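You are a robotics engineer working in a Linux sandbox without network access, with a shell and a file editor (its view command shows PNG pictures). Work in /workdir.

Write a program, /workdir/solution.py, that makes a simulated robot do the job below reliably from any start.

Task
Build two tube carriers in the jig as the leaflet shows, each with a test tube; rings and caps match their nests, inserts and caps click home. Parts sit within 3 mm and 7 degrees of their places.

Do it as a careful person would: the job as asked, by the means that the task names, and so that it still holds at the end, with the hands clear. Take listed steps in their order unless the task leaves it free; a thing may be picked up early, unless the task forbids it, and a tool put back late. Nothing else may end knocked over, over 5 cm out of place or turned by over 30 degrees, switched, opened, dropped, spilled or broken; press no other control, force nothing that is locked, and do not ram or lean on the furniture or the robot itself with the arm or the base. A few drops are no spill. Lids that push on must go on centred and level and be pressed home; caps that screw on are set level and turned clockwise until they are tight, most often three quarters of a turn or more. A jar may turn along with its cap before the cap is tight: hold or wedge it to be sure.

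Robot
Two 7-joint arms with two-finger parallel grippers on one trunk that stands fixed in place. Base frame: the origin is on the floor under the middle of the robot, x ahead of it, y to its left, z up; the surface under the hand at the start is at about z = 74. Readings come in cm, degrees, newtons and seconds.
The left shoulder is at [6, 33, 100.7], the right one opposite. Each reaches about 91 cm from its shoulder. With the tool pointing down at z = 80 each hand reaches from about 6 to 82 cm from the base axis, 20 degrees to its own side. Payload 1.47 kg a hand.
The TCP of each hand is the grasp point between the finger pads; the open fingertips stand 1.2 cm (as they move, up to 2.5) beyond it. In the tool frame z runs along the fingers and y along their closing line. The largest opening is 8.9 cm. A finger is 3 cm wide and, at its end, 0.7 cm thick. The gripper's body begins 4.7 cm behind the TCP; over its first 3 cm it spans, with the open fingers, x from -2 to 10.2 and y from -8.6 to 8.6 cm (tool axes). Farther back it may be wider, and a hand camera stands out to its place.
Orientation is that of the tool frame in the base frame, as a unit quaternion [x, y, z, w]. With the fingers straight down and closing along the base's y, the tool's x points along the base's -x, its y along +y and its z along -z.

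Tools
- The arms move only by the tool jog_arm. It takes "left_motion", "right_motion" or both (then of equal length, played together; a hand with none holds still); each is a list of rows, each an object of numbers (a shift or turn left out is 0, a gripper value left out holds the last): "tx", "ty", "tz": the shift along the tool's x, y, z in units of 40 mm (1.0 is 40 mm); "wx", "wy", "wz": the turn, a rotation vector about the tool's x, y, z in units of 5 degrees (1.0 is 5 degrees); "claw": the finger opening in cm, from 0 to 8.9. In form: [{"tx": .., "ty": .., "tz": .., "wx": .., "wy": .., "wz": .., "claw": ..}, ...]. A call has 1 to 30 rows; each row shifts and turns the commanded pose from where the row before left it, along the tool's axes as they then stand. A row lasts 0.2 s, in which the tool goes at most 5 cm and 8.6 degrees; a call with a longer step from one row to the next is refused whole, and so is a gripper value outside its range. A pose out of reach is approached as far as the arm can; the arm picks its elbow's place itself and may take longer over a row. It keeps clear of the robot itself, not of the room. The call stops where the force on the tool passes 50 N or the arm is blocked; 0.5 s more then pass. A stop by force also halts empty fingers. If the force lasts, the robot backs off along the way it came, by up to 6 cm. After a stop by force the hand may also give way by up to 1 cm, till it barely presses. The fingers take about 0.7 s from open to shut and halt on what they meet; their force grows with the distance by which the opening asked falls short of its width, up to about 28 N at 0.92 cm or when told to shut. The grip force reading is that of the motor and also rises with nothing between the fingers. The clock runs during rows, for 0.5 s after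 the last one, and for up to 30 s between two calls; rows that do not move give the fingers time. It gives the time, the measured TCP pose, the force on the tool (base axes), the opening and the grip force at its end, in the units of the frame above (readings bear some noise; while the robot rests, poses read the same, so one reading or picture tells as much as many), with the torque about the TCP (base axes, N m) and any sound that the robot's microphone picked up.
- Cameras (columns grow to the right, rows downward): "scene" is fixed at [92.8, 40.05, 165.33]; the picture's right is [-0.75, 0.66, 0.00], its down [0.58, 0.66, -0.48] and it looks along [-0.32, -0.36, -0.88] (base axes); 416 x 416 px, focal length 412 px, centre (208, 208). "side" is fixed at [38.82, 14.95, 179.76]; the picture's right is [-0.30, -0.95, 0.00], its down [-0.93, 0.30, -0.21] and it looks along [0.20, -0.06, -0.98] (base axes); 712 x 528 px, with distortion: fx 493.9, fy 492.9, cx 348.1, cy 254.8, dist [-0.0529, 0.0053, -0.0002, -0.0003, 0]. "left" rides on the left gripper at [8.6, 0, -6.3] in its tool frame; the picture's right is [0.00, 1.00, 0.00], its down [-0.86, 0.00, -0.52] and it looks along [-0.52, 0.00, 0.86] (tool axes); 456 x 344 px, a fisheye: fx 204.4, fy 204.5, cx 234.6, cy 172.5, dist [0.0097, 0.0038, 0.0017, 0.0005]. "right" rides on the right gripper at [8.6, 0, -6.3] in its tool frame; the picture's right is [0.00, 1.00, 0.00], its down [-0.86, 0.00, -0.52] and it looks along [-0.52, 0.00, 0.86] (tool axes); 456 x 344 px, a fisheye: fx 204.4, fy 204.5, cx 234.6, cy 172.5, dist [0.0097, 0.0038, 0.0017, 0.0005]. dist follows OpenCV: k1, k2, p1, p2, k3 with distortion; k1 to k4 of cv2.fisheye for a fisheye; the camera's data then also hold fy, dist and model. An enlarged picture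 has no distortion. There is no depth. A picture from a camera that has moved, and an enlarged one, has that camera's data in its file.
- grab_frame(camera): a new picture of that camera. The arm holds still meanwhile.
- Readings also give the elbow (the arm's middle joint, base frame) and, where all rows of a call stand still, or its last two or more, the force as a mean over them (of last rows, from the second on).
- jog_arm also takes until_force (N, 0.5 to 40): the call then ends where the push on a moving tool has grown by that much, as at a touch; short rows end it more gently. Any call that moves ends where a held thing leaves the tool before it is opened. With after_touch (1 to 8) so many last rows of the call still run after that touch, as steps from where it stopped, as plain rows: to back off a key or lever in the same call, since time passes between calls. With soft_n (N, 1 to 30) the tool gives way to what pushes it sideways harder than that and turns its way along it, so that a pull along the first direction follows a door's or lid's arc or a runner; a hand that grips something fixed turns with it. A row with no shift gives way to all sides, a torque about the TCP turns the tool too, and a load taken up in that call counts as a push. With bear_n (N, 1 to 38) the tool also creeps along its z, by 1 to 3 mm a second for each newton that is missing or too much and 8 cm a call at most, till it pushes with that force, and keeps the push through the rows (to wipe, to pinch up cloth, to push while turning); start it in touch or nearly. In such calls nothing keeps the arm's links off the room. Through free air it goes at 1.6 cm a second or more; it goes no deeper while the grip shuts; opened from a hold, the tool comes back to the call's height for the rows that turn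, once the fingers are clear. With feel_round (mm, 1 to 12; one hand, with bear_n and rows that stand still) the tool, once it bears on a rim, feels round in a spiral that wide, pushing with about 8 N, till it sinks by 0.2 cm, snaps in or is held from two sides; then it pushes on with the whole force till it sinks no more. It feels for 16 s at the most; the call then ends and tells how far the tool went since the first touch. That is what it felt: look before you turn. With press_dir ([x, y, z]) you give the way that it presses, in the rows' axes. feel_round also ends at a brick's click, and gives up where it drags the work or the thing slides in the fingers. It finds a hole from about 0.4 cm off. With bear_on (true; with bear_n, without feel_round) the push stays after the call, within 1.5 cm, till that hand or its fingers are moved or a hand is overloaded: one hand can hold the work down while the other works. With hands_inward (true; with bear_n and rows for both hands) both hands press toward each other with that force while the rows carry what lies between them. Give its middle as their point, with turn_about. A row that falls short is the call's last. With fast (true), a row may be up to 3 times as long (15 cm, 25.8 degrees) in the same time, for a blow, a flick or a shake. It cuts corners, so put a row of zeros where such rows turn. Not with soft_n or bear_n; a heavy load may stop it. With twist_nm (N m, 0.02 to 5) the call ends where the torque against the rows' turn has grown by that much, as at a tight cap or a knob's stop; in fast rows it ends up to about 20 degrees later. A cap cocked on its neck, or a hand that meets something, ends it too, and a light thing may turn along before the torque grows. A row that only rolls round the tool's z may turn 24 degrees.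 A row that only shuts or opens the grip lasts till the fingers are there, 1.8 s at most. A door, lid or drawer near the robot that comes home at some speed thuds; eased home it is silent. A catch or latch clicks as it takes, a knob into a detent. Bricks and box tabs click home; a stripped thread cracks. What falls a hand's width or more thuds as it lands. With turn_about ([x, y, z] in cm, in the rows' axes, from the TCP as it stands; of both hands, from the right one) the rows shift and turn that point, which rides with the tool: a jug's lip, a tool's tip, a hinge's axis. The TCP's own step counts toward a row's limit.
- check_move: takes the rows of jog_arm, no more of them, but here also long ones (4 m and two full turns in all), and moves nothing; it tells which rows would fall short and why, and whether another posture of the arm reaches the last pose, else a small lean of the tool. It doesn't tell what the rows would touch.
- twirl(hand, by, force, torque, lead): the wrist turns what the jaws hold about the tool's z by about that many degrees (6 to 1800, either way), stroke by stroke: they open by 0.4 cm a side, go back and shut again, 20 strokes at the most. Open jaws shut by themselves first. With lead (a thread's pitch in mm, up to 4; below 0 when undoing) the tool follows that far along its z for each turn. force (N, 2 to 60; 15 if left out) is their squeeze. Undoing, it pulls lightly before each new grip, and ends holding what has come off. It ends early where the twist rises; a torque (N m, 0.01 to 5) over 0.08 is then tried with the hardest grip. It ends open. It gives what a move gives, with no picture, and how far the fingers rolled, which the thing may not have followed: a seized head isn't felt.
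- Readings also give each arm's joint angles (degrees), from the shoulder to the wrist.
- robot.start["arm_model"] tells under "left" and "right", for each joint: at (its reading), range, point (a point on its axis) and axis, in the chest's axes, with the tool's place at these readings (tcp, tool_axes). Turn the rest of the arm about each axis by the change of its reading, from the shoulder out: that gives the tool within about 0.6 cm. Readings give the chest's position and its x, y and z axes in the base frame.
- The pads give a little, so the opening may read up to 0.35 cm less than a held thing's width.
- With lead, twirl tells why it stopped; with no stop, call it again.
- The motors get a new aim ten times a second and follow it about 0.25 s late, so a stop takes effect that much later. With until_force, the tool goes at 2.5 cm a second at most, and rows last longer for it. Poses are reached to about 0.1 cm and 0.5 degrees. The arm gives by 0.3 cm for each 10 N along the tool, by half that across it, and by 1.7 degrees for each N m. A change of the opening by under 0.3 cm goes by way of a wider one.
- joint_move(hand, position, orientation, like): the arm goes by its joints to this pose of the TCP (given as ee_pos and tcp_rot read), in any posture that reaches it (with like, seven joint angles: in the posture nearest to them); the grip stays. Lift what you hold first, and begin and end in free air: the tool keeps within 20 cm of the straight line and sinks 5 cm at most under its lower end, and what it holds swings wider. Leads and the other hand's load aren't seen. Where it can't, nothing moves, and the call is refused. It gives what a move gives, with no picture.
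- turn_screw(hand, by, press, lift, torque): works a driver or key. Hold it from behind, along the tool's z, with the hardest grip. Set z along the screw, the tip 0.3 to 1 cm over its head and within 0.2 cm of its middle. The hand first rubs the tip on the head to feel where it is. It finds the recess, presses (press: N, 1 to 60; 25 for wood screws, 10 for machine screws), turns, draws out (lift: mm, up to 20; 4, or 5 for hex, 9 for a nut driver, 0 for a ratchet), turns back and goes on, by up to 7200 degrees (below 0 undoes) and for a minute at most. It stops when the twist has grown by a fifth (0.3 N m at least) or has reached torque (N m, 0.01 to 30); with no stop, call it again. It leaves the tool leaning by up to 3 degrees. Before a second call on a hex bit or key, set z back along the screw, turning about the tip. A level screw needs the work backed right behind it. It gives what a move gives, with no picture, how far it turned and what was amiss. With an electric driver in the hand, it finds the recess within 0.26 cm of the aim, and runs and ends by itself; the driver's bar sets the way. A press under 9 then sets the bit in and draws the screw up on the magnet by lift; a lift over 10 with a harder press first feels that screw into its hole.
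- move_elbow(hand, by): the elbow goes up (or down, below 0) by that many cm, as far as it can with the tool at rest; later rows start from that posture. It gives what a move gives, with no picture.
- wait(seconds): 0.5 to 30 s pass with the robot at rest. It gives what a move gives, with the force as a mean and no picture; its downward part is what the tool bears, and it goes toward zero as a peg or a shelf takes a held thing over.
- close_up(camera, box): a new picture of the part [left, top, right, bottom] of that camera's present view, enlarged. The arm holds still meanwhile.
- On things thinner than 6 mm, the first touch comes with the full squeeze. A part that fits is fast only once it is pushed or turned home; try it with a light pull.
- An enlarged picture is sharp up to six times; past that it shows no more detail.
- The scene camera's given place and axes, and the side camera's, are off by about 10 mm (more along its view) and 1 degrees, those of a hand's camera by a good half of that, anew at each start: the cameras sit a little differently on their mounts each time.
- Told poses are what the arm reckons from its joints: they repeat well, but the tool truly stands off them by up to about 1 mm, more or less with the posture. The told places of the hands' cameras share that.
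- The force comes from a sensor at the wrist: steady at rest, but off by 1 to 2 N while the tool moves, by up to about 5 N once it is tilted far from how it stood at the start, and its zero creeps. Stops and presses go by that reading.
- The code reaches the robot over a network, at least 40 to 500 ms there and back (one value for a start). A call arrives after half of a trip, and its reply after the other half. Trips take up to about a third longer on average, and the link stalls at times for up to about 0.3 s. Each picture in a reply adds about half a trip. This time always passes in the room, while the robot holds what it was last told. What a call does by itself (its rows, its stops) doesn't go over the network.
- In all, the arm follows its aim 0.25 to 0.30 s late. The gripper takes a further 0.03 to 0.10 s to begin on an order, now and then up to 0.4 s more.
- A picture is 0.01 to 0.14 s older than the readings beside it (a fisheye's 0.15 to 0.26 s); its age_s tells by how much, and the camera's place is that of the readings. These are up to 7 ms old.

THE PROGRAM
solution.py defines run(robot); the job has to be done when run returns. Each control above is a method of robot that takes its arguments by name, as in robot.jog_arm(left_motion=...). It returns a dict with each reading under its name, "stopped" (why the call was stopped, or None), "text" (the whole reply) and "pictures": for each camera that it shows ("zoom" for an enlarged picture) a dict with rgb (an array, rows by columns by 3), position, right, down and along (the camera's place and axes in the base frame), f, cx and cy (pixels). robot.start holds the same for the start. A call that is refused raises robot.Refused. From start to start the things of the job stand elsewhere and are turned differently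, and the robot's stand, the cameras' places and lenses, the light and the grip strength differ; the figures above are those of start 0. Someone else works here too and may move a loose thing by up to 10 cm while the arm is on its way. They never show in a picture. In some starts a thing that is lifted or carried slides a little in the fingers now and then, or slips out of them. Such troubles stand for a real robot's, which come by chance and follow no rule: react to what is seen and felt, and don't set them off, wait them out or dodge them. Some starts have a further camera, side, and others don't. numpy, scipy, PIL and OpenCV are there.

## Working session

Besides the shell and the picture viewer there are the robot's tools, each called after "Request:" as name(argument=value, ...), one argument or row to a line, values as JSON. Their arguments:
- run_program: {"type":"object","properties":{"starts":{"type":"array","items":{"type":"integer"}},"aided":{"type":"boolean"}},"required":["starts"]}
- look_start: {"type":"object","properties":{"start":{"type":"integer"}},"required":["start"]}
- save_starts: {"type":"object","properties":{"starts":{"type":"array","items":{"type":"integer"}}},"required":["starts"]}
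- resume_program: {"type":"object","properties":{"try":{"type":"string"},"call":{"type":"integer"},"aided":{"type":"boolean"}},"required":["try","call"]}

Start 0 reads:
t: 0.0
left_ee_pos: [41.6, 20.5, 105.59]
left_tcp_rot: [-0.002, 1.0, 0.0, 0.001]
left_contact_force: [0.0, 0.0, 0.0]
left_torque: [0.0, 0.0, 0.0]
left_width: 8.89
left_gripper_force: 0.2
left_joint angles: [37.9, -20.8, -15.4, 122.2, -5.6, 77.8, -155.2]
left_elbow: [2.4, 37.59, 129.89]
right_ee_pos: [42.97, -17.17, 103.74]
right_tcp_rot: [-0.001, 1.0, 0.0, 0.0]
right_contact_force: [0.0, 0.0, 0.0]
right_torque: [0.0, 0.0, 0.0]
right_width: 8.89
right_gripper_force: 0.1
right_joint angles: [82.3, -25.0, -49.4, 120.1, -19.1, 77.4, -140.0]
right_elbow: [8.7, -42.69, 128.7]
chest position: [0.0, -0.01, 100.7]
chest axes: [[1.0, 0.0004, 0.0], [-0.0004, 1.0, 0.0], [0.0, 0.0, 1.0]]
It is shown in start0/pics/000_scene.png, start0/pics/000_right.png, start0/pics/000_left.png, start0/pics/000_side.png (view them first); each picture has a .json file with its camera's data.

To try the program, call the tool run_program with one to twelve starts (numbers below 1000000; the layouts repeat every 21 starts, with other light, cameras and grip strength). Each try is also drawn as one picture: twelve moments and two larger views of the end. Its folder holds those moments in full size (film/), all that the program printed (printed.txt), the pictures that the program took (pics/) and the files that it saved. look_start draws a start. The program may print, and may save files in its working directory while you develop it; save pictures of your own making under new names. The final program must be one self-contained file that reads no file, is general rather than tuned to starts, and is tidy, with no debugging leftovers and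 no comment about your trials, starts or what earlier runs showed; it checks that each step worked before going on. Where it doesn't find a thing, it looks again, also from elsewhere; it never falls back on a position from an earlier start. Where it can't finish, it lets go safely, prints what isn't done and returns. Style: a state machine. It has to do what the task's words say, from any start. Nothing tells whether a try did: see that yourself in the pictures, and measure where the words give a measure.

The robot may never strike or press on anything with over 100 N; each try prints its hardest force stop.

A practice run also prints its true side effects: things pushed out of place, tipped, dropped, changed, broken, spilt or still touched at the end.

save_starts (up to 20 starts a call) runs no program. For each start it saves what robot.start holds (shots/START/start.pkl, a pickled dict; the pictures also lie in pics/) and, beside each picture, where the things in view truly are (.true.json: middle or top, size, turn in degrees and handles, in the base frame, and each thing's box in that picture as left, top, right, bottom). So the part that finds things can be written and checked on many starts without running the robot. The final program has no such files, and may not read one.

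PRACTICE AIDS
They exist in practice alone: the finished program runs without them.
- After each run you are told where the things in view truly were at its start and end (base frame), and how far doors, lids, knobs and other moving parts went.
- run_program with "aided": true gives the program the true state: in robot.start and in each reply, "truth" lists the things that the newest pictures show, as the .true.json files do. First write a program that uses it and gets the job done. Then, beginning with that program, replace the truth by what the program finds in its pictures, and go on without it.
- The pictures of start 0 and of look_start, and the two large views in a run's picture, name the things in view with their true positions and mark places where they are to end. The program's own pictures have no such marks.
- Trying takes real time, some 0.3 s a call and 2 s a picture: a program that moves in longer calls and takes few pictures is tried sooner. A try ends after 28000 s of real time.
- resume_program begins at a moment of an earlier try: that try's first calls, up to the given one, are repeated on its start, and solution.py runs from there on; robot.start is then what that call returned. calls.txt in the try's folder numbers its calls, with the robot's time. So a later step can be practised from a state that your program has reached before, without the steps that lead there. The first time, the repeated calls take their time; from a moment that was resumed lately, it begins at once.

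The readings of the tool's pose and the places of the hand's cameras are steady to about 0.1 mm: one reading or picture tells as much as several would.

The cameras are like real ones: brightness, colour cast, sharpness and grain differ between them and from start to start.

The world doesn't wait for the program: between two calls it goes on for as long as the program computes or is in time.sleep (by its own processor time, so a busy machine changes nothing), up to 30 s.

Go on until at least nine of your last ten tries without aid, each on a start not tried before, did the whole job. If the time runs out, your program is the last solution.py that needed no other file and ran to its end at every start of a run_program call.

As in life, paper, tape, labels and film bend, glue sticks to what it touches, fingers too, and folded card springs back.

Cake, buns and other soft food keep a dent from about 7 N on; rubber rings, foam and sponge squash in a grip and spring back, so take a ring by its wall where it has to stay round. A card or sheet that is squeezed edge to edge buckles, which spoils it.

```bash
cd /workdir; ls -laR . | head -50; cat start0/pics/*.json; nproc; free -g; python3 -c "import cv2, scipy, numpy; print(cv2.__version__, scipy.__version__, numpy.__version__)"
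```

```text
.:
total 16
drwxr-xr-x  4 agent agent 4096 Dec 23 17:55 .
drwxr-xr-x 22 root  root  4096 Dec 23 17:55 ..
drwxr-xr-x  2 agent agent 4096 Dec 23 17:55 pics
drwxr-xr-x  3 agent agent 4096 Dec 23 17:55 start0

./pics:
total 8
drwxr-xr-x 2 agent agent 4096 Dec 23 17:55 .
drwxr-xr-x 4 agent agent 4096 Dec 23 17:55 ..

./start0:
total 12
drwxr-xr-x 3 agent agent 4096 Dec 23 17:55 .
drwxr-xr-x 4 agent agent 4096 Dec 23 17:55 ..
drwxr-xr-x 2 agent agent 4096 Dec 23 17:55 pics

./start0/pics:
total 1188
drwxr-xr-x 2 agent agent   4096 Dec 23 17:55 .
drwxr-xr-x 3 agent agent   4096 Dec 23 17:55 ..
-rw-r--r-- 1 agent agent    268 Jan  1  1970 000_left.json
-rw-r--r-- 1 agent agent 217751 Jan  1  1970 000_left.png
-rw-r--r-- 1 agent agent    267 Jan  1  1970 000_right.json
-rw-r--r-- 1 agent agent 232783 Jan  1  1970 000_right.png
-rw-r--r-- 1 agent agent    195 Jan  1  1970 000_scene.json
-rw-r--r-- 1 agent agent 291263 Jan  1  1970 000_scene.png
-rw-r--r-- 1 agent agent    277 Jan  1  1970 000_side.json
-rw-r--r-- 1 agent agent 439038 Jan  1  1970 000_side.png
{"position": [32.98, 20.43, 111.95], "right": [-0.0022, 1.0, -0.0004], "down": [0.8546, 0.0021, 0.5192], "along": [0.5192, 0.0008, -0.8546], "f": 204.4, "cx": 234.6, "cy": 172.5, "fy": 204.5, "dist": [0.0097, 0.0038, 0.0017, 0.0005], "model": "fisheye", "age_s": 0.22}{"position": [34.36, -17.12, 110.16], "right": [0.0004, 1.0, -0.0003], "down": [0.856, -0.0002, 0.517], "along": [0.517, -0.0005, -0.856], "f": 204.4, "cx": 234.6, "cy": 172.5, "fy": 204.5, "dist": [0.0097, 0.0038, 0.0017, 0.0005], "model": "fisheye", "age_s": 0.195}{"position": [92.8, 40.05, 165.33], "right": [-0.7532, 0.6578, 0.0], "down": [0.5773, 0.6611, -0.4792], "along": [-0.3152, -0.3609, -0.8777], "f": 412.4, "cx": 208.0, "cy": 208.0, "age_s":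 0.034}{"position": [38.82, 14.95, 179.76], "right": [-0.3034, -0.9529, 0.0], "down": [-0.9315, 0.2966, -0.2105], "along": [0.2006, -0.0639, -0.9776], "f": 493.9, "cx": 348.1, "cy": 254.8, "fy": 492.9, "dist": [-0.0529, 0.0053, -0.0002, -0.0003, 0], "model": "radial", "age_s": 0.052}2
               total        used        free      shared  buff/cache   available
Mem:               3           0           3           0           0           3
Swap:              0           0           0
4.12.0 1.16.1 2.3.5
```

View /workdir/start0/pics/000_scene.png

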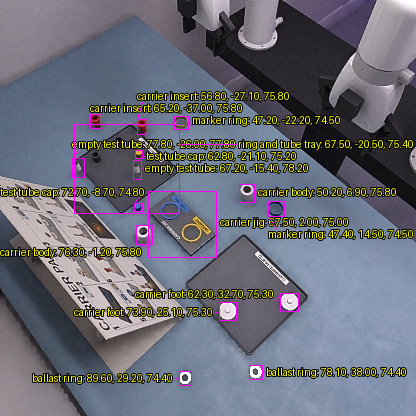

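View /workdir/start0/pics/000_side.png

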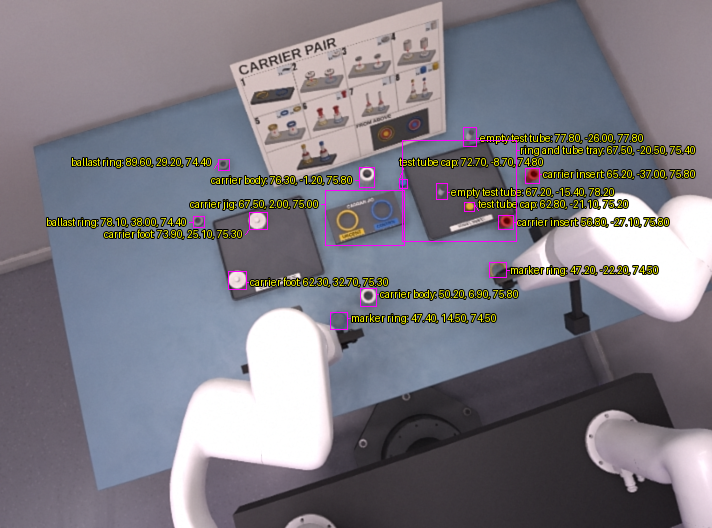

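View /workdir/start0/pics/000_left.png

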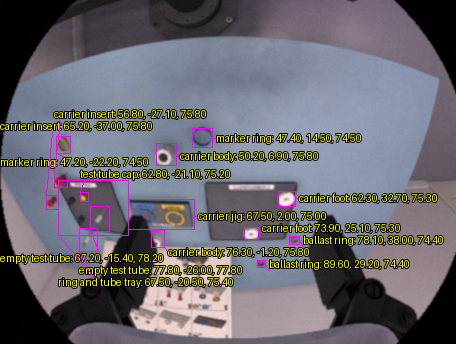

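View /workdir/start0/pics/000_right.png

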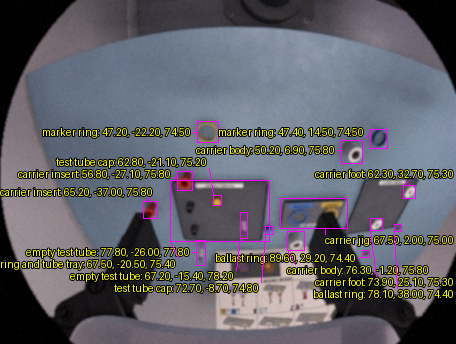

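Request:
save_starts(
  starts=[0,1,2,3,4,5,6,7,8,9,10,11,12,13,14,15,16,17,18,19],
)

```text
shots/0: start.pkl, pics/000_scene.true.json, pics/000_right.true.json, pics/000_left.true.json, pics/000_side.true.json
shots/1: start.pkl, pics/000_scene.true.json, pics/000_right.true.json, pics/000_left.true.json, pics/000_side.true.json
shots/2: start.pkl, pics/000_scene.true.json, pics/000_right.true.json, pics/000_left.true.json, pics/000_side.true.json
shots/3: start.pkl, pics/000_scene.true.json, pics/000_right.true.json, pics/000_left.true.json, pics/000_side.true.json
shots/4: start.pkl, pics/000_scene.true.json, pics/000_right.true.json, pics/000_left.true.json, pics/000_side.true.json
shots/5: start.pkl, pics/000_scene.true.json, pics/000_right.true.json, pics/000_left.true.json, pics/000_side.true.json
shots/6: start.pkl, pics/000_scene.true.json, pics/000_right.true.json, pics/000_left.true.json, pics/000_side.true.json
shots/7: start.pkl, pics/000_scene.true.json, pics/000_right.true.json, pics/000_left.true.json, pics/000_side.true.json
shots/8: start.pkl, pics/000_scene.true.json, pics/000_right.true.json, pics/000_left.true.json, pics/000_side.true.json
shots/9: start.pkl, pics/000_scene.true.json, pics/000_right.true.json, pics/000_left.true.json, pics/000_side.true.json
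shots/10: start.pkl, pics/000_scene.true.json, pics/000_right.true.json, pics/000_left.true.json, pics/000_side.true.json
shots/11: start.pkl, pics/000_scene.true.json, pics/000_right.true.json, pics/000_left.true.json, pics/000_side.true.json
shots/12: start.pkl, pics/000_scene.true.json, pics/000_right.true.json, pics/000_left.true.json, pics/000_side.true.json
shots/13: start.pkl, pics/000_scene.true.json, pics/000_right.true.json, pics/000_left.true.json, pics/000_side.true.json
shots/14: start.pkl, pics/000_scene.true.json, pics/000_right.true.json, pics/000_left.true.json, pics/000_side.true.json
shots/15: start.pkl, pics/000_scene.true.json, pics/000_right.true.json, pics/000_left.true.json, pics/000_side.true.json
shots/16: start.pkl, pics/000_scene.true.json, pics/000_right.true.json, pics/000_left.true.json, pics/000_side.true.json
shots/17: start.pkl, pics/000_scene.true.json, pics/000_right.true.json, pics/000_left.true.json, pics/000_side.true.json
shots/18: start.pkl, pics/000_scene.true.json, pics/000_right.true.json, pics/000_left.true.json, pics/000_side.true.json
shots/19: start.pkl, pics/000_scene.true.json, pics/000_right.true.json, pics/000_left.true.json, pics/000_side.true.json
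```

```bash
cd /workdir; ls -R shots | head -40; cat shots/0/*scene*.true.json shots/0/pics/*scene*.true.json 2>/dev/null
```

```text
shots:
0
1
10
11
12
13
14
15
16
17
18
19
2
3
4
5
6
7
8
9

shots/0:
pics
start.pkl

shots/0/pics:
000_left.json
000_left.png
000_left.true.json
000_right.json
000_right.png
000_right.true.json
000_scene.json
000_scene.png
000_scene.true.json
000_side.json
000_side.png
000_side.true.json

{"time_s": 0.0, "things": [{"name": "carrier jig", "centre": [67.5, 2.0, 75.0], "size": [16.0, 8.0, 2.1], "yaw": -90.0, "tilt": 0, "foot_top_z": [74.0, 76.1], "box": [148, 191, 216, 257]}, {"name": "carrier foot", "centre": [62.3, 32.7, 75.3], "size": [3.8, 3.8, 1.8], "yaw": -180.0, "tilt": 0, "foot_top_z": [74.4, 76.2], "box": [280, 293, 298, 311]}, {"name": "ballast ring", "centre": [89.6, 29.2, 74.4], "size": [2.5, 2.5, 0.8], "yaw": -130.0, "tilt": 0, "foot_top_z": [74.0, 74.8], "box": [179, 371, 191, 385]}, {"name": "carrier body", "centre": [76.3, -1.2, 75.8], "size": [3.3, 3.3, 3.6], "yaw": -107.0, "tilt": 0, "foot_top_z": [74.0, 77.6], "box": [136, 225, 152, 244]}, {"name": "marker ring", "centre": [47.2, -22.2, 74.5], "size": [3.8, 3.8, 1.1], "yaw": 130.0, "tilt": 0, "foot_top_z": [74.0, 75.1], "box": [174, 116, 188, 129]}, {"name": "empty test tube", "centre": [67.2, -15.4, 78.2], "size": [1.3, 1.3, 7.5], "yaw": 46.0, "tilt": 0, "foot_top_z": [74.4, 81.9], "box": [133, 160, 141, 179]}, {"name": "carrier foot", "centre": [73.9, 25.1, 75.3], "size": [3.8, 3.8, 1.8], "yaw": 32.0, "tilt": 0, "foot_top_z": [74.4, 76.2], "box": [219, 302, 236, 320]}, {"name": "ballast ring", "centre": [78.1, 38.0, 74.4], "size": [2.5, 2.5, 0.8], "yaw": 129.0, "tilt": 0, "foot_top_z": [74.0, 74.8], "box": [249, 365, 262, 379]}, {"name": "carrier body", "centre": [50.2,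 6.9, 75.8], "size": [3.3, 3.3, 3.6], "yaw": -86.0, "tilt": 0, "foot_top_z": [74.0, 77.6], "box": [239, 184, 254, 202]}, {"name": "marker ring", "centre": [47.4, 14.5, 74.5], "size": [3.8, 3.8, 1.1], "yaw": 24.0, "tilt": 0, "foot_top_z": [74.0, 75.1], "box": [268, 201, 284, 216]}, {"name": "empty test tube", "centre": [77.8, -26.0, 77.8], "size": [1.3, 1.3, 7.5], "yaw": -105.0, "tilt": 0, "foot_top_z": [74.0, 81.5], "box": [72, 158, 84, 177]}, {"name": "carrier insert", "centre": [65.2, -37.0, 75.8], "size": [2.7, 2.6, 3.5], "yaw": -108.0, "tilt": 0, "foot_top_z": [74.0, 77.5], "box": [90, 114, 101, 128]}, {"name": "test tube cap", "centre": [62.8, -21.1, 75.2], "size": [1.8, 1.8, 1.6], "yaw": 91.0, "tilt": 0, "foot_top_z": [74.4, 75.9], "box": [135, 150, 142, 158]}, {"name": "carrier insert", "centre": [56.8, -27.1, 75.8], "size": [2.7, 2.6, 3.5], "yaw": -130.0, "tilt": 0, "foot_top_z": [74.0, 77.5], "box": [137, 119, 147, 134]}, {"name": "test tube cap", "centre": [72.7, -8.7, 74.8], "size": [1.8, 1.8, 1.6], "yaw": 156.0, "tilt": 0, "foot_top_z": [74.0, 75.5], "box": [134, 203, 142, 211]}, {"name": "ring and tube tray", "centre": [67.5, -20.5, 75.4], "size": [21.0, 19.0, 2.8], "yaw": -90.0, "tilt": 0, "foot_top_z": [74.0, 76.8], "box": [74, 124, 179, 213]}]}
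```

```bash
cd /workdir; cat > tool_list.py <<'E'
import json,glob,pickle,sys
for s in range(20):
    th={}
    for f in sorted(glob.glob(f'shots/{s}/pics/*.true.json')):
        for t in json.load(open(f))['things']:
            th[(t['name'],tuple(t['centre']))]=t
    d=pickle.load(open(f'shots/{s}/start.pkl','rb'))
    print('---',s,list(d['pictures']),d['left_ee_pos'],d['right_ee_pos'],d['chest position'],d['chest axes'][0])
    if s<6:
      for k in sorted(th):
        t=th[k];print('  ',t['name'],t['centre'],t['size'],t['yaw'],t['tilt'],t['foot_top_z'],{a:b for a,b in t.items() if a not in('name','centre','size','yaw','tilt','foot_top_z','box')})
E
python3 tool_list.py; python3 -c "
import pickle
d=pickle.load(open('shots/0/start.pkl','rb'))
for k,v in d.items():
    if k!='pictures': print(k,v)
for k,v in d['pictures'].items(): print(k,{a:(b.shape if a=='rgb' else b) for a,b in v.items()})
"
```

```text
--- 0 ['scene', 'right', 'left', 'side'] [41.6, 20.5, 105.59] [42.97, -17.17, 103.74] [0.0, -0.01, 100.7] [1.0, 0.0004, 0.0]
   ballast ring [78.1, 38.0, 74.4] [2.5, 2.5, 0.8] 129.0 0 [74.0, 74.8] {}
   ballast ring [89.6, 29.2, 74.4] [2.5, 2.5, 0.8] -130.0 0 [74.0, 74.8] {}
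   carrier body [50.2, 6.9, 75.8] [3.3, 3.3, 3.6] -86.0 0 [74.0, 77.6] {}
   carrier body [76.3, -1.2, 75.8] [3.3, 3.3, 3.6] -107.0 0 [74.0, 77.6] {}
   carrier foot [62.3, 32.7, 75.3] [3.8, 3.8, 1.8] -180.0 0 [74.4, 76.2] {}
   carrier foot [73.9, 25.1, 75.3] [3.8, 3.8, 1.8] 32.0 0 [74.4, 76.2] {}
   carrier insert [56.8, -27.1, 75.8] [2.7, 2.6, 3.5] -130.0 0 [74.0, 77.5] {}
   carrier insert [65.2, -37.0, 75.8] [2.7, 2.6, 3.5] -108.0 0 [74.0, 77.5] {}
   carrier jig [67.5, 2.0, 75.0] [16.0, 8.0, 2.1] -90.0 0 [74.0, 76.1] {}
   empty test tube [67.2, -15.4, 78.2] [1.3, 1.3, 7.5] 46.0 0 [74.4, 81.9] {}
   empty test tube [77.8, -26.0, 77.8] [1.3, 1.3, 7.5] -105.0 0 [74.0, 81.5] {}
   marker ring [47.2, -22.2, 74.5] [3.8, 3.8, 1.1] 130.0 0 [74.0, 75.1] {}
   marker ring [47.4, 14.5, 74.5] [3.8, 3.8, 1.1] 24.0 0 [74.0, 75.1] {}
   ring and tube tray [67.5, -20.5, 75.4] [21.0, 19.0, 2.8] -90.0 0 [74.0, 76.8] {}
   test tube cap [62.8, -21.1, 75.2] [1.8, 1.8, 1.6] 91.0 0 [74.4, 75.9] {}
   test tube cap [72.7, -8.7, 74.8] [1.8, 1.8, 1.6] 156.0 0 [74.0, 75.5] {}
--- 1 ['scene', 'right', 'left', 'side'] [37.31, 27.38, 107.72] [40.15, -53.95, 105.66] [-0.01, 0.01, 100.68] [1.0, 0.0004, 0.0]
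   ballast ring [43.0, 2.7, 74.4] [2.5, 2.5, 0.8] -160.0 0 [74.0, 74.8] {}
   ballast ring [87.0, 38.5, 74.4] [2.5, 2.5, 0.8] 143.0 0 [74.0, 74.8] {}
   carrier body [66.1, 47.7, 75.8] [3.3, 3.3, 3.6] -19.0 0 [74.0, 77.6] {}
   carrier body [69.9, 54.7, 75.8] [3.3, 3.3, 3.6] 69.0 0 [74.0, 77.6] {}
   carrier foot [59.6, 28.6, 75.3] [3.8, 3.8, 1.8] -156.0 0 [74.4, 76.2] {}
   carrier foot [68.3, 32.9, 75.3] [3.8, 3.8, 1.8] 165.0 0 [74.4, 76.2] {}
   carrier insert [57.0, -18.5, 76.2] [2.7, 2.6, 3.5] -171.0 0 [74.4, 77.9] {}
   carrier insert [81.0, -23.2, 75.8] [2.7, 2.6, 3.5] -164.0 0 [74.0, 77.5] {}
   carrier jig [50.2, 11.4, 75.0] [16.0, 8.0, 2.1] 2.0 0 [74.0, 76.1] {}
   carrier parts tray [62.5, 29.5, 74.5] [21.0, 19.0, 1.0] -90.0 0 [74.0, 75.0] {}
   empty test tube [65.7, -2.9, 77.8] [1.3, 1.3, 7.5] 176.0 0 [74.0, 81.5] {}
   empty test tube [72.3, 0.7, 77.8] [1.3, 1.3, 7.5] 8.0 0 [74.0, 81.5] {}
   marker ring [64.2, -21.8, 74.9] [3.8, 3.8, 1.1] 11.0 0 [74.4, 75.5] {}
   marker ring [71.0, -36.4, 74.5] [3.8, 3.8, 1.1] 35.0 0 [74.0, 75.1] {}
   test tube cap [43.8, -2.9, 74.8] [1.8, 1.8, 1.6] 18.0 0 [74.0, 75.5] {}
   test tube cap [51.7, -31.5, 74.8] [1.8, 1.8, 1.6] 169.0 0 [74.0, 75.5] {}
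--- 2 ['scene', 'right', 'left', 'side'] [41.03, 21.4, 104.37] [59.63, -29.51, 100.83] [-0.01, 0.01, 100.69] [1.0, 0.0004, 0.0]
   ballast ring [51.6, 12.4, 74.8] [2.5, 2.5, 0.8] 121.0 0 [74.4, 75.2] {}
   ballast ring [61.3, 16.5, 74.8] [2.5, 2.5, 0.8] 78.0 0 [74.4, 75.2] {}
   carrier body [33.3, 15.4, 75.8] [3.3, 3.3, 3.6] -125.0 0 [74.0, 77.6] {}
   carrier body [39.9, 33.0, 75.8] [3.3, 3.3, 3.6] -110.0 0 [74.0, 77.6] {}
   carrier foot [56.2, 27.6, 75.3] [3.8, 3.8, 1.8] 3.0 0 [74.4, 76.2] {}
   carrier foot [58.4, 41.0, 74.9] [3.8, 3.8, 1.8] 49.0 0 [74.0, 75.8] {}
   carrier insert [52.7, -17.6, 76.2] [2.7, 2.6, 3.5] -64.0 0 [74.4, 77.9] {}
   carrier insert [64.7, -28.8, 76.2] [2.7, 2.6, 3.5] 153.0 0 [74.4, 77.9] {}
   carrier jig [61.7, -3.4, 75.0] [16.0, 8.0, 2.1] 120.0 0 [74.0, 76.1] {}
   empty test tube [47.4, -15.6, 77.8] [1.3, 1.3, 7.5] -154.0 0 [74.0, 81.5] {}
   empty test tube [70.8, -38.8, 77.8] [1.3, 1.3, 7.5] 37.0 0 [74.0, 81.5] {}
   marker ring [42.1, 7.1, 74.5] [3.8, 3.8, 1.1] -158.0 0 [74.0, 75.1] {}
   marker ring [53.0, -23.2, 74.9] [3.8, 3.8, 1.1] -1.0 0 [74.4, 75.5] {}
   ring and tube tray [57.5, -25.5, 75.4] [21.0, 19.0, 2.8] -90.0 0 [74.0, 76.8] {}
   test tube cap [43.8, -34.5, 74.8] [1.8, 1.8, 1.6] 168.0 0 [74.0, 75.5] {}
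   test tube cap [73.3, -34.6, 74.8] [1.8, 1.8, 1.6] 38.0 0 [74.0, 75.5] {}
--- 3 ['scene', 'right', 'left', 'side'] [37.87, 26.58, 107.89] [50.06, -10.12, 99.9] [-0.0, 0.0, 100.72] [1.0, 0.0004, 0.0]
   ballast ring [65.3, 50.6, 74.4] [2.5, 2.5, 0.8] -63.0 0 [74.0, 74.8] {}
   ballast ring [72.7, 29.0, 74.4] [2.5, 2.5, 0.8] 35.0 0 [74.0, 74.8] {}
   carrier body [44.1, 29.5, 75.8] [3.3, 3.3, 3.6] -48.0 0 [74.0, 77.6] {}
   carrier body [67.1, 9.2, 75.8] [3.3, 3.3, 3.6] 15.0 0 [74.0, 77.6] {}
   carrier foot [50.9, 23.3, 75.3] [3.8, 3.8, 1.8] 91.0 0 [74.4, 76.2] {}
   carrier foot [63.9, 24.2, 75.3] [3.8, 3.8, 1.8] -151.0 0 [74.4, 76.2] {}
   carrier insert [59.7, -25.2, 76.2] [2.7, 2.6, 3.5] -166.0 0 [74.4, 77.9] {}
   carrier insert [68.6, -22.5, 75.8] [2.7, 2.6, 3.5] 172.0 0 [74.0, 77.5] {}
   carrier jig [57.5, 2.0, 75.0] [16.0, 8.0, 2.1] -90.0 0 [74.0, 76.1] {}
   empty test tube [44.1, 6.0, 77.8] [1.3, 1.3, 7.5] -25.0 0 [74.0, 81.5] {}
   empty test tube [65.0, -9.4, 77.8] [1.3, 1.3, 7.5] -126.0 0 [74.0, 81.5] {}
   marker ring [37.5, 11.9, 74.5] [3.8, 3.8, 1.1] -151.0 0 [74.0, 75.1] {}
   marker ring [47.0, -6.7, 74.5] [3.8, 3.8, 1.1] -20.0 0 [74.0, 75.1] {}
   ring and tube tray [57.5, -20.5, 75.4] [21.0, 19.0, 2.8] -90.0 0 [74.0, 76.8] {}
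   test tube cap [42.1, 0.3, 74.8] [1.8, 1.8, 1.6] -152.0 0 [74.0, 75.5] {}
   test tube cap [46.4, -24.3, 74.8] [1.8, 1.8, 1.6] 36.0 0 [74.0, 75.5] {}
--- 4 ['scene', 'right', 'left', 'side'] [43.23, 16.65, 105.18] [44.99, -25.86, 101.29] [-0.01, -0.0, 100.71] [1.0, 0.0004, 0.0]
   ballast ring [38.5, -2.9, 74.4] [2.5, 2.5, 0.8] 177.0 0 [74.0, 74.8] {}
   ballast ring [54.0, 12.5, 74.8] [2.5, 2.5, 0.8] -127.0 0 [74.4, 75.2] {}
   carrier body [49.8, 36.6, 75.8] [3.3, 3.3, 3.6] 173.0 0 [74.0, 77.6] {}
   carrier body [60.4, 13.5, 76.2] [3.3, 3.3, 3.6] 24.0 0 [74.4, 78.0] {}
   carrier foot [37.8, 5.9, 74.9] [3.8, 3.8, 1.8] -4.0 0 [74.0, 75.8] {}
   carrier foot [52.4, 19.9, 75.3] [3.8, 3.8, 1.8] -164.0 0 [74.4, 76.2] {}
   carrier insert [50.6, -37.0, 75.8] [2.7, 2.6, 3.5] 143.0 0 [74.0, 77.5] {}
   carrier insert [52.7, -30.2, 76.2] [2.7, 2.6, 3.5] -134.0 0 [74.4, 77.9] {}
   carrier jig [57.5, -3.0, 75.0] [16.0, 8.0, 2.1] -90.0 0 [74.0, 76.1] {}
   empty test tube [48.9, -30.1, 78.2] [1.3, 1.3, 7.5] 10.0 0 [74.4, 81.9] {}
   empty test tube [66.1, -7.2, 77.8] [1.3, 1.3, 7.5] 170.0 0 [74.0, 81.5] {}
   marker ring [56.7, -43.6, 74.5] [3.8, 3.8, 1.1] -17.0 0 [74.0, 75.1] {}
   marker ring [65.5, -2.8, 74.5] [3.8, 3.8, 1.1] -90.0 0 [74.0, 75.1] {}
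   ring and tube tray [57.5, -25.5, 75.4] [21.0, 19.0, 2.8] -90.0 0 [74.0, 76.8] {}
   test tube cap [65.1, -37.4, 74.8] [1.8, 1.8, 1.6] -41.0 0 [74.0, 75.5] {}
   test tube cap [81.9, -30.2, 74.8] [1.8, 1.8, 1.6] 172.0 0 [74.0, 75.5] {}
--- 5 ['scene', 'right', 'left', 'side'] [47.44, 24.45, 101.69] [43.8, -14.89, 99.04] [-0.01, 0.0, 100.7] [1.0, 0.0004, 0.0]
   ballast ring [44.3, 15.6, 74.4] [2.5, 2.5, 0.8] -94.0 0 [74.0, 74.8] {}
   ballast ring [54.3, 26.2, 74.4] [2.5, 2.5, 0.8] 149.0 0 [74.0, 74.8] {}
   carrier body [48.0, -1.4, 75.8] [3.3, 3.3, 3.6] 63.0 0 [74.0, 77.6] {}
   carrier body [70.5, 42.7, 75.8] [3.3, 3.3, 3.6] 61.0 0 [74.0, 77.6] {}
   carrier foot [51.9, 38.3, 74.9] [3.8, 3.8, 1.8] -120.0 0 [74.0, 75.8] {}
   carrier foot [76.4, 22.3, 75.3] [3.8, 3.8, 1.8] 43.0 0 [74.4, 76.2] {}
   carrier insert [75.5, -0.1, 75.8] [2.7, 2.6, 3.5] -62.0 0 [74.0, 77.5] {}
   carrier insert [78.4, 7.8, 75.8] [2.7, 2.6, 3.5] 115.0 0 [74.0, 77.5] {}
   carrier jig [67.5, 2.0, 75.0] [16.0, 8.0, 2.1] -90.0 0 [74.0, 76.1] {}
   empty test tube [50.3, -13.4, 77.8] [1.3, 1.3, 7.5] -176.0 0 [74.0, 81.5] {}
   empty test tube [68.4, -18.4, 78.2] [1.3, 1.3, 7.5] 45.0 0 [74.4, 81.9] {}
   marker ring [47.7, 6.0, 74.5] [3.8, 3.8, 1.1] -107.0 0 [74.0, 75.1] {}
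   marker ring [64.5, -13.7, 74.9] [3.8, 3.8, 1.1] -90.0 0 [74.4, 75.5] {}
   ring and tube tray [67.5, -20.5, 75.4] [21.0, 19.0, 2.8] -90.0 0 [74.0, 76.8] {}
   test tube cap [53.0, -28.0, 74.8] [1.8, 1.8, 1.6] 46.0 0 [74.0, 75.5] {}
   test tube cap [53.2, 10.5, 74.8] [1.8, 1.8, 1.6] -113.0 0 [74.0, 75.5] {}
--- 6 ['scene', 'right', 'left', 'side'] [54.59, 32.91, 103.16] [44.94, -11.15, 98.89] [0.0, -0.0, 100.7] [1.0, 0.0, 0.0]
--- 7 ['scene', 'right', 'left', 'side'] [43.56, 15.53, 105.33] [38.3, -25.94, 108.32] [-0.01, -0.0, 100.69] [1.0, 0.0004, 0.0]
--- 8 ['scene', 'right', 'left', 'side'] [44.12, 14.16, 98.79] [40.04, -23.25, 106.55] [0.0, 0.0, 100.72] [1.0, 0.0004, 0.0]
--- 9 ['scene', 'right', 'left', 'side'] [44.63, 12.2, 101.23] [47.1, -32.22, 99.99] [-0.0, 0.01, 100.71] [1.0, 0.0004, 0.0]
--- 10 ['scene', 'right', 'left', 'side'] [43.14, 16.77, 104.33] [41.66, -20.23, 105.92] [-0.01, 0.0, 100.71] [1.0, 0.0004, 0.0]
--- 11 ['scene', 'right', 'left', 'side'] [37.16, 12.43, 107.44] [43.13, -24.51, 101.32] [0.0, -0.02, 100.71] [1.0, 0.0004, 0.0]
--- 12 ['scene', 'right', 'left', 'side'] [44.14, 13.89, 104.34] [42.12, -19.24, 104.64] [0.01, -0.01, 100.68] [1.0, 0.0004, 0.0]
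--- 13 ['scene', 'right', 'left', 'side'] [37.25, 12.3, 108.22] [46.4, -25.3, 101.23] [0.01, 0.0, 100.71] [1.0, 0.0004, 0.0]
--- 14 ['scene', 'right', 'left', 'side'] [47.82, 23.79, 98.64] [34.64, -61.04, 100.0] [0.0, -0.0, 100.71] [1.0, 0.0004, 0.0]
--- 15 ['scene', 'right', 'left', 'side'] [44.3, 13.38, 99.16] [41.62, -20.29, 105.28] [0.0, -0.0, 100.71] [1.0, 0.0004, 0.0]
--- 16 ['scene', 'right', 'left', 'side'] [45.02, 10.76, 100.13] [42.62, -18.01, 106.12] [0.0, 0.0, 100.69] [1.0, 0.0004, 0.0]
--- 17 ['scene', 'right', 'left', 'side'] [42.78, 17.65, 106.54] [40.84, -21.75, 104.05] [-0.01, 0.01, 100.7] [1.0, 0.0004, 0.0]
--- 18 ['scene', 'right', 'left', 'side'] [48.73, 20.95, 98.49] [52.94, -26.74, 100.48] [-0.01, -0.0, 100.7] [1.0, 0.0004, 0.0]
--- 19 ['scene', 'right', 'left', 'side'] [44.73, 11.93, 99.99] [38.59, -25.53, 105.53] [-0.02, -0.01, 100.7] [1.0, 0.0004, 0.0]
stopped None
text t: 0.0
left_ee_pos: [41.6, 20.5, 105.59]
left_tcp_rot: [-0.002, 1.0, 0.0, 0.001]
left_contact_force: [0.0, 0.0, 0.0]
left_torque: [0.0, 0.0, 0.0]
left_width: 8.89
left_gripper_force: 0.2
left_joint angles: [37.9, -20.8, -15.4, 122.2, -5.6, 77.8, -155.2]
left_elbow: [2.4, 37.59, 129.89]
right_ee_pos: [42.97, -17.17, 103.74]
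right_tcp_rot: [-0.001, 1.0, 0.0, 0.0]
right_contact_force: [0.0, 0.0, 0.0]
right_torque: [0.0, 0.0, 0.0]
right_width: 8.89
right_gripper_force: 0.1
right_joint angles: [82.3, -25.0, -49.4, 120.1, -19.1, 77.4, -140.0]
right_elbow: [8.7, -42.69, 128.7]
chest position: [0.0, -0.01, 100.7]
chest axes: [[1.0, 0.0004, 0.0], [-0.0004, 1.0, 0.0], [0.0, 0.0, 1.0]]
t 0.0
left_ee_pos [41.6, 20.5, 105.59]
left_tcp_rot [-0.002, 1.0, 0.0, 0.001]
left_contact_force [0.0, 0.0, 0.0]
left_torque [0.0, 0.0, 0.0]
left_width 8.89
left_gripper_force 0.2
left_joint angles [37.9, -20.8, -15.4, 122.2, -5.6, 77.8, -155.2]
left_elbow [2.4, 37.59, 129.89]
right_ee_pos [42.97, -17.17, 103.74]
right_tcp_rot [-0.001, 1.0, 0.0, 0.0]
right_contact_force [0.0, 0.0, 0.0]
right_torque [0.0, 0.0, 0.0]
right_width 8.89
right_gripper_force 0.1
right_joint angles [82.3, -25.0, -49.4, 120.1, -19.1, 77.4, -140.0]
right_elbow [8.7, -42.69, 128.7]
chest position [0.0, -0.01, 100.7]
chest axes [[1.0, 0.0004, 0.0], [-0.0004, 1.0, 0.0], [0.0, 0.0, 1.0]]
arm_model {'left': {'at': [37.9, -20.75, -15.44, 122.21, -5.59, 77.78, -155.19], 'range': [[-175.0, 175.0], [-116.0, 118.0], [-175.0, 175.0], [-3.0, 181.0], [-175.0, 175.0], [-95.0, 178.0], [-175.0, 175.0]], 'point': [[6.0, 33.0, 0.0], [6.0, 33.0, 0.0], [-2.19, 39.38, 27.4], [2.4, 37.57, 29.19], [34.63, 23.65, 29.56], [34.63, 23.65, 29.56], [41.57, 20.48, 19.88]], 'axis': [[0.0, 0.0, -1.0], [0.6143, 0.789, 0.0], [0.2796, -0.2177, -0.9351], [0.3958, 0.9135, -0.0943], [-0.8892, 0.4068, 0.2094], [0.4163, 0.9092, 0.001], [-0.0025, 0.0, 1.0]], 'slides': [False, False, False, False, False, False, False], 'tcp': [41.61, 20.48, 4.9], 'tool_axes': [[-1.0, -0.0037, -0.0025], [-0.0037, 1.0, 0.0], [0.0025, 0.0, -1.0]]}, 'right': {'at': [82.35, -24.96, -49.36, 120.13, -19.13, 77.44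, -139.97], 'range': [[-175.0, 175.0], [-116.0, 118.0], [-175.0, 175.0], [-3.0, 181.0], [-175.0, 175.0], [-95.0, 178.0], [-175.0, 175.0]], 'point': [[6.0, -33.0, 0.0], [6.0, -33.0, 0.0], [4.35, -45.25, 26.56], [8.71, -42.71, 28.01], [37.14, -22.1, 27.71], [37.14, -22.1, 27.71], [42.96, -17.2, 18.01]], 'axis': [[0.0, 0.0, 1.0], [-0.9911, 0.1331, 0.0], [-0.0562, -0.4182, 0.9066], [-0.5539, 0.7686, 0.3202], [0.7467, 0.6287, -0.2173], [-0.644, 0.765, 0.0004], [-0.0001, 0.0004, -1.0]], 'slides': [False, False, False, False, False, False, False], 'tcp': [42.95, -17.2, 3.03], 'tool_axes': [[-1.0, -0.001, 0.0001], [-0.001, 1.0, 0.0004], [-0.0001, 0.0004, -1.0]]}}
scene {'position': array([ 92.8 ,  40.05, 165.33]), 'right': array([-0.7532,  0.6578,  0.    ]), 'down': array([ 0.5773,  0.6611, -0.4792]), 'along': array([-0.3152, -0.3609, -0.8777]), 'f': 412.4, 'cx': 208.0, 'cy': 208.0, 'age_s': 0.034, 'rgb': (416, 416, 3)}
right {'position': array([ 34.36, -17.12, 110.16]), 'right': array([ 4.e-04,  1.e+00, -3.e-04]), 'down': array([ 8.56e-01, -2.00e-04,  5.17e-01]), 'along': array([ 5.17e-01, -5.00e-04, -8.56e-01]), 'f': 204.4, 'cx': 234.6, 'cy': 172.5, 'fy': 204.5, 'dist': array([0.0097, 0.0038, 0.0017, 0.0005]), 'model': 'fisheye', 'age_s': 0.195, 'rgb': (344, 456, 3)}
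left {'position': array([ 32.98,  20.43, 111.95]), 'right': array([-2.2e-03,  1.0e+00, -4.0e-04]), 'down': array([0.8546, 0.0021, 0.5192]), 'along': array([ 5.192e-01,  8.000e-04, -8.546e-01]), 'f': 204.4, 'cx': 234.6, 'cy': 172.5, 'fy': 204.5, 'dist': array([0.0097, 0.0038, 0.0017, 0.0005]), 'model': 'fisheye', 'age_s': 0.22, 'rgb': (344, 456, 3)}
side {'position': array([ 38.82,  14.95, 179.76]), 'right': array([-0.3034, -0.9529,  0.    ]), 'down': array([-0.9315,  0.2966, -0.2105]), 'along': array([ 0.2006, -0.0639, -0.9776]), 'f': 493.9, 'cx': 348.1, 'cy': 254.8, 'fy': 492.9, 'dist': array([-0.0529,  0.0053, -0.0002, -0.0003,  0.    ]), 'model': 'radial', 'age_s': 0.052, 'rgb': (528, 712, 3)}
```

```bash
cd /workdir; mkdir -p v; python3 -c "
import cv2,numpy as np
ims=[cv2.imread(f'shots/{s}/pics/000_scene.png') for s in range(20)]
print([i.shape for i in ims])
ims=[cv2.resize(i,(416,416)) for i in ims]
cv2.imwrite('v/a.png',np.vstack([np.hstack(ims[i*4:i*4+4]) for i in range(3)]))
cv2.imwrite('v/b.png',np.vstack([np.hstack(ims[i*4:i*4+4]) for i in range(3,5)]))
"
```

```text
[(416, 416, 3), (416, 416, 3), (416, 416, 3), (416, 416, 3), (416, 416, 3), (416, 416, 3), (416, 416, 3), (416, 416, 3), (416, 416, 3), (416, 416, 3), (416, 416, 3), (416, 416, 3), (416, 416, 3), (416, 416, 3), (416, 416, 3), (416, 416, 3), (416, 416, 3), (416, 416, 3), (416, 416, 3), (416, 416, 3)]
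```

View /workdir/v/a.png

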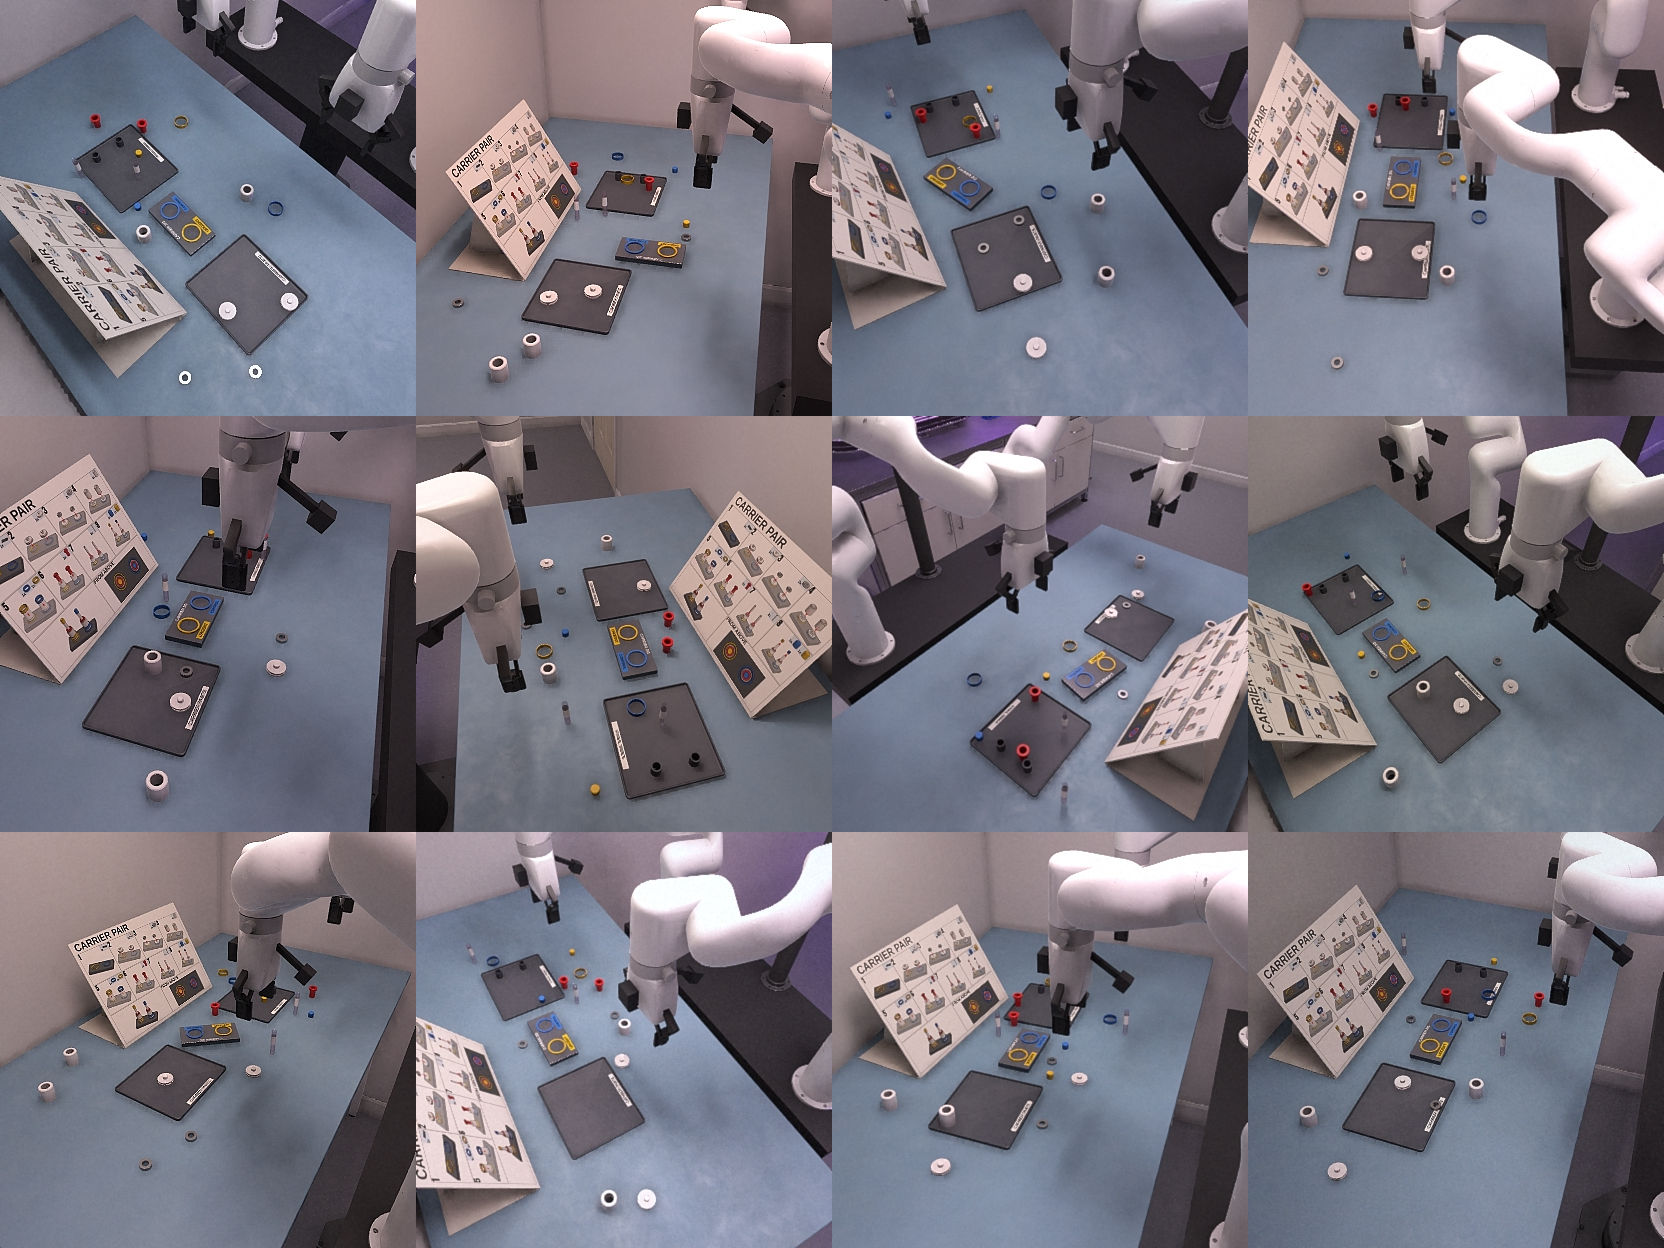

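```bash
cd /workdir; cat > solution.py <<'E'
import numpy as np, cv2, json
def run(robot):
    print(robot.start.keys())
    print(json.dumps(robot.start.get('truth'),default=str))
    def cu(cam,box,name):
        r=robot.close_up(camera=cam,box=box)
        p=r['pictures']['zoom']
        print(name,p['rgb'].shape,{k:v for k,v in p.items() if k!='rgb'}, r['t'])
        cv2.imwrite(name+'.png',p['rgb'][:,:,::-1])
        return r
    r=cu('side',[220,0,460,180],'leaf_all')
    print(r['text'])
    cu('side',[230,45,350,135],'leaf_a')
    cu('side',[335,15,455,105],'leaf_b')
    cu('side',[245,95,365,185],'leaf_c')
    cu('side',[335,70,455,160],'leaf_d')
    cu('side',[310,165,430,255],'jig')
    cu('side',[400,125,560,245],'tray2')
    cu('side',[180,180,340,300],'tray1')
    cu('left',[100,100,250,250],'left')
    r=robot.grab_frame(camera='left'); print(r['t'], r['pictures'].keys())
    r=robot.jog_arm(left_motion=[{'tz':0.1}]); print(r['text'], r['pictures'].keys())
    r=robot.check_move(left_motion=[{'tz':7,'tx':-12}]); print(r)
E
```

```text
(no output)
```

Request:
run_program(
  starts=[0],
  aided=true,
)

```text
start 0: the program crashed; ended at 1 s after 1 calls; force stops 0; side effects: none; picture: runs/002_start0/film.png
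truly, at the start (base frame, cm): carrier jig middle [67.5, 2.0, 75.0], turned -90.0 degrees; carrier foot middle [62.3, 32.7, 75.3], turned -180.0 degrees; ballast ring middle [89.6, 29.2, 74.4], turned -130.0 degrees; carrier body middle [76.3, -1.2, 75.8], turned -107.0 degrees; marker ring middle [47.2, -22.2, 74.5], turned 130.0 degrees; empty test tube middle [67.2, -15.4, 78.2], turned 46.0 degrees; carrier foot middle [73.9, 25.1, 75.3], turned 32.0 degrees; ballast ring middle [78.1, 38.0, 74.4], turned 129.0 degrees; carrier body middle [50.2, 6.9, 75.8], turned -86.0 degrees; marker ring middle [47.4, 14.5, 74.5], turned 24.0 degrees; empty test tube middle [77.8, -26.0, 77.8], turned -105.0 degrees; carrier insert middle [65.2, -37.0, 75.8], turned -108.0 degrees; test tube cap middle [62.8, -21.1, 75.2], turned 91.0 degrees; carrier insert middle [56.8, -27.1, 75.8], turned -130.0 degrees; test tube cap middle [72.7, -8.7, 74.8], turned 156.0 degrees; ring and tube tray middle [67.5, -20.5, 75.4], turned -90.0 degrees
truly, at the end (base frame, cm): carrier jig middle [67.5, 2.0, 75.0], turned -90.0 degrees; carrier foot middle [62.3, 32.7, 75.3], turned -180.0 degrees; ballast ring middle [89.6, 29.2, 74.4], turned -130.0 degrees; carrier body middle [76.3, -1.2, 75.8], turned -107.0 degrees; marker ring middle [47.2, -22.2, 74.5], turned 130.0 degrees; empty test tube middle [67.2, -15.4, 78.2], turned 46.0 degrees; carrier foot middle [73.9, 25.1, 75.3], turned 32.0 degrees; ballast ring middle [78.1, 38.0, 74.4], turned 129.0 degrees; carrier body middle [50.2, 6.9, 75.8], turned -86.0 degrees; marker ring middle [47.4, 14.5, 74.5], turned 24.0 degrees; empty test tube middle [77.8, -26.0, 77.8], turned -105.0 degrees; carrier insert middle [65.2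, -37.0, 75.8], turned -108.0 degrees; test tube cap middle [62.8, -21.1, 75.2], turned 91.0 degrees; carrier insert middle [56.8, -27.1, 75.8], turned -130.0 degrees; test tube cap middle [72.7, -8.7, 74.8], turned 156.0 degrees; ring and tube tray middle [67.5, -20.5, 75.4], turned -90.0 degrees
.8], "yaw": -180.0, "tilt": 0, "foot_top_z": [74.4, 76.2]}, {"name": "ballast ring", "centre": [89.6, 29.2, 74.4], "size": [2.5, 2.5, 0.8], "yaw": -130.0, "tilt": 0, "foot_top_z": [74.0, 74.8]}, {"name": "carrier body", "centre": [76.3, -1.2, 75.8], "size": [3.3, 3.3, 3.6], "yaw": -107.0, "tilt": 0, "foot_top_z": [74.0, 77.6]}, {"name": "marker ring", "centre": [47.2, -22.2, 74.5], "size": [3.8, 3.8, 1.1], "yaw": 130.0, "tilt": 0, "foot_top_z": [74.0, 75.1]}, {"name": "empty test tube", "centre": [67.2, -15.4, 78.2], "size": [1.3, 1.3, 7.5], "yaw": 46.0, "tilt": 0, "foot_top_z": [74.4, 81.9]}, {"name": "carrier foot", "centre": [73.9, 25.1, 75.3], "size": [3.8, 3.8, 1.8], "yaw": 32.0, "tilt": 0, "foot_top_z": [74.4, 76.2]}, {"name": "ballast ring", "centre": [78.1, 38.0, 74.4], "size": [2.5, 2.5, 0.8], "yaw": 129.0, "tilt": 0, "foot_top_z": [74.0, 74.8]}, {"name": "carrier body", "centre": [50.2, 6.9, 75.8], "size": [3.3, 3.3, 3.6], "yaw": -86.0, "tilt": 0, "foot_top_z": [74.0, 77.6]}, {"name": "marker ring", "centre": [47.4, 14.5, 74.5], "size": [3.8, 3.8, 1.1], "yaw": 24.0, "tilt": 0, "foot_top_z": [74.0, 75.1]}, {"name": "empty test tube", "centre": [77.8, -26.0, 77.8], "size": [1.3, 1.3, 7.5], "yaw": -105.0, "tilt": 0, "foot_top_z": [74.0, 81.5]}, {"name": "carrier insert", "centre": [65.2, -37.0, 75.8], "size": [2.7, 2.6, 3.5], "yaw": -108.0, "tilt": 0, "foot_top_z": [74.0, 77.5]}, {"name": "test tube cap", "centre": [62.8, -21.1, 75.2], "size": [1.8, 1.8, 1.6], "yaw": 91.0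, "tilt": 0, "foot_top_z": [74.4, 75.9]}, {"name": "carrier insert", "centre": [56.8, -27.1, 75.8], "size": [2.7, 2.6, 3.5], "yaw": -130.0, "tilt": 0, "foot_top_z": [74.0, 77.5]}, {"name": "test tube cap", "centre": [72.7, -8.7, 74.8], "size": [1.8, 1.8, 1.6], "yaw": 156.0, "tilt": 0, "foot_top_z": [74.0, 75.5]}, {"name": "ring and tube tray", "centre": [67.5, -20.5, 75.4], "size": [21.0, 19.0, 2.8], "yaw": -90.0, "tilt": 0, "foot_top_z": [74.0, 76.8]}]
Traceback (most recent call last):
  File "solution.py", line 11, in run
    r=cu('side',[220,0,460,180],'leaf_all')
  File "solution.py", line 8, in cu
    print(name,p['rgb'].shape,{k:v for k,v in p.items() if k!='rgb'}, r['t'])
                                                                      ~^^^^^
KeyError: 't'
```

```bash
cd /workdir; sed -i "s/, r\['t'\])/, list(r))/; s/print(r\['t'\], /print(list(r), /" solution.py; ls runs/002_start0
```

```text
calls.txt
film
film.png
pics
printed.txt
solution.py
```

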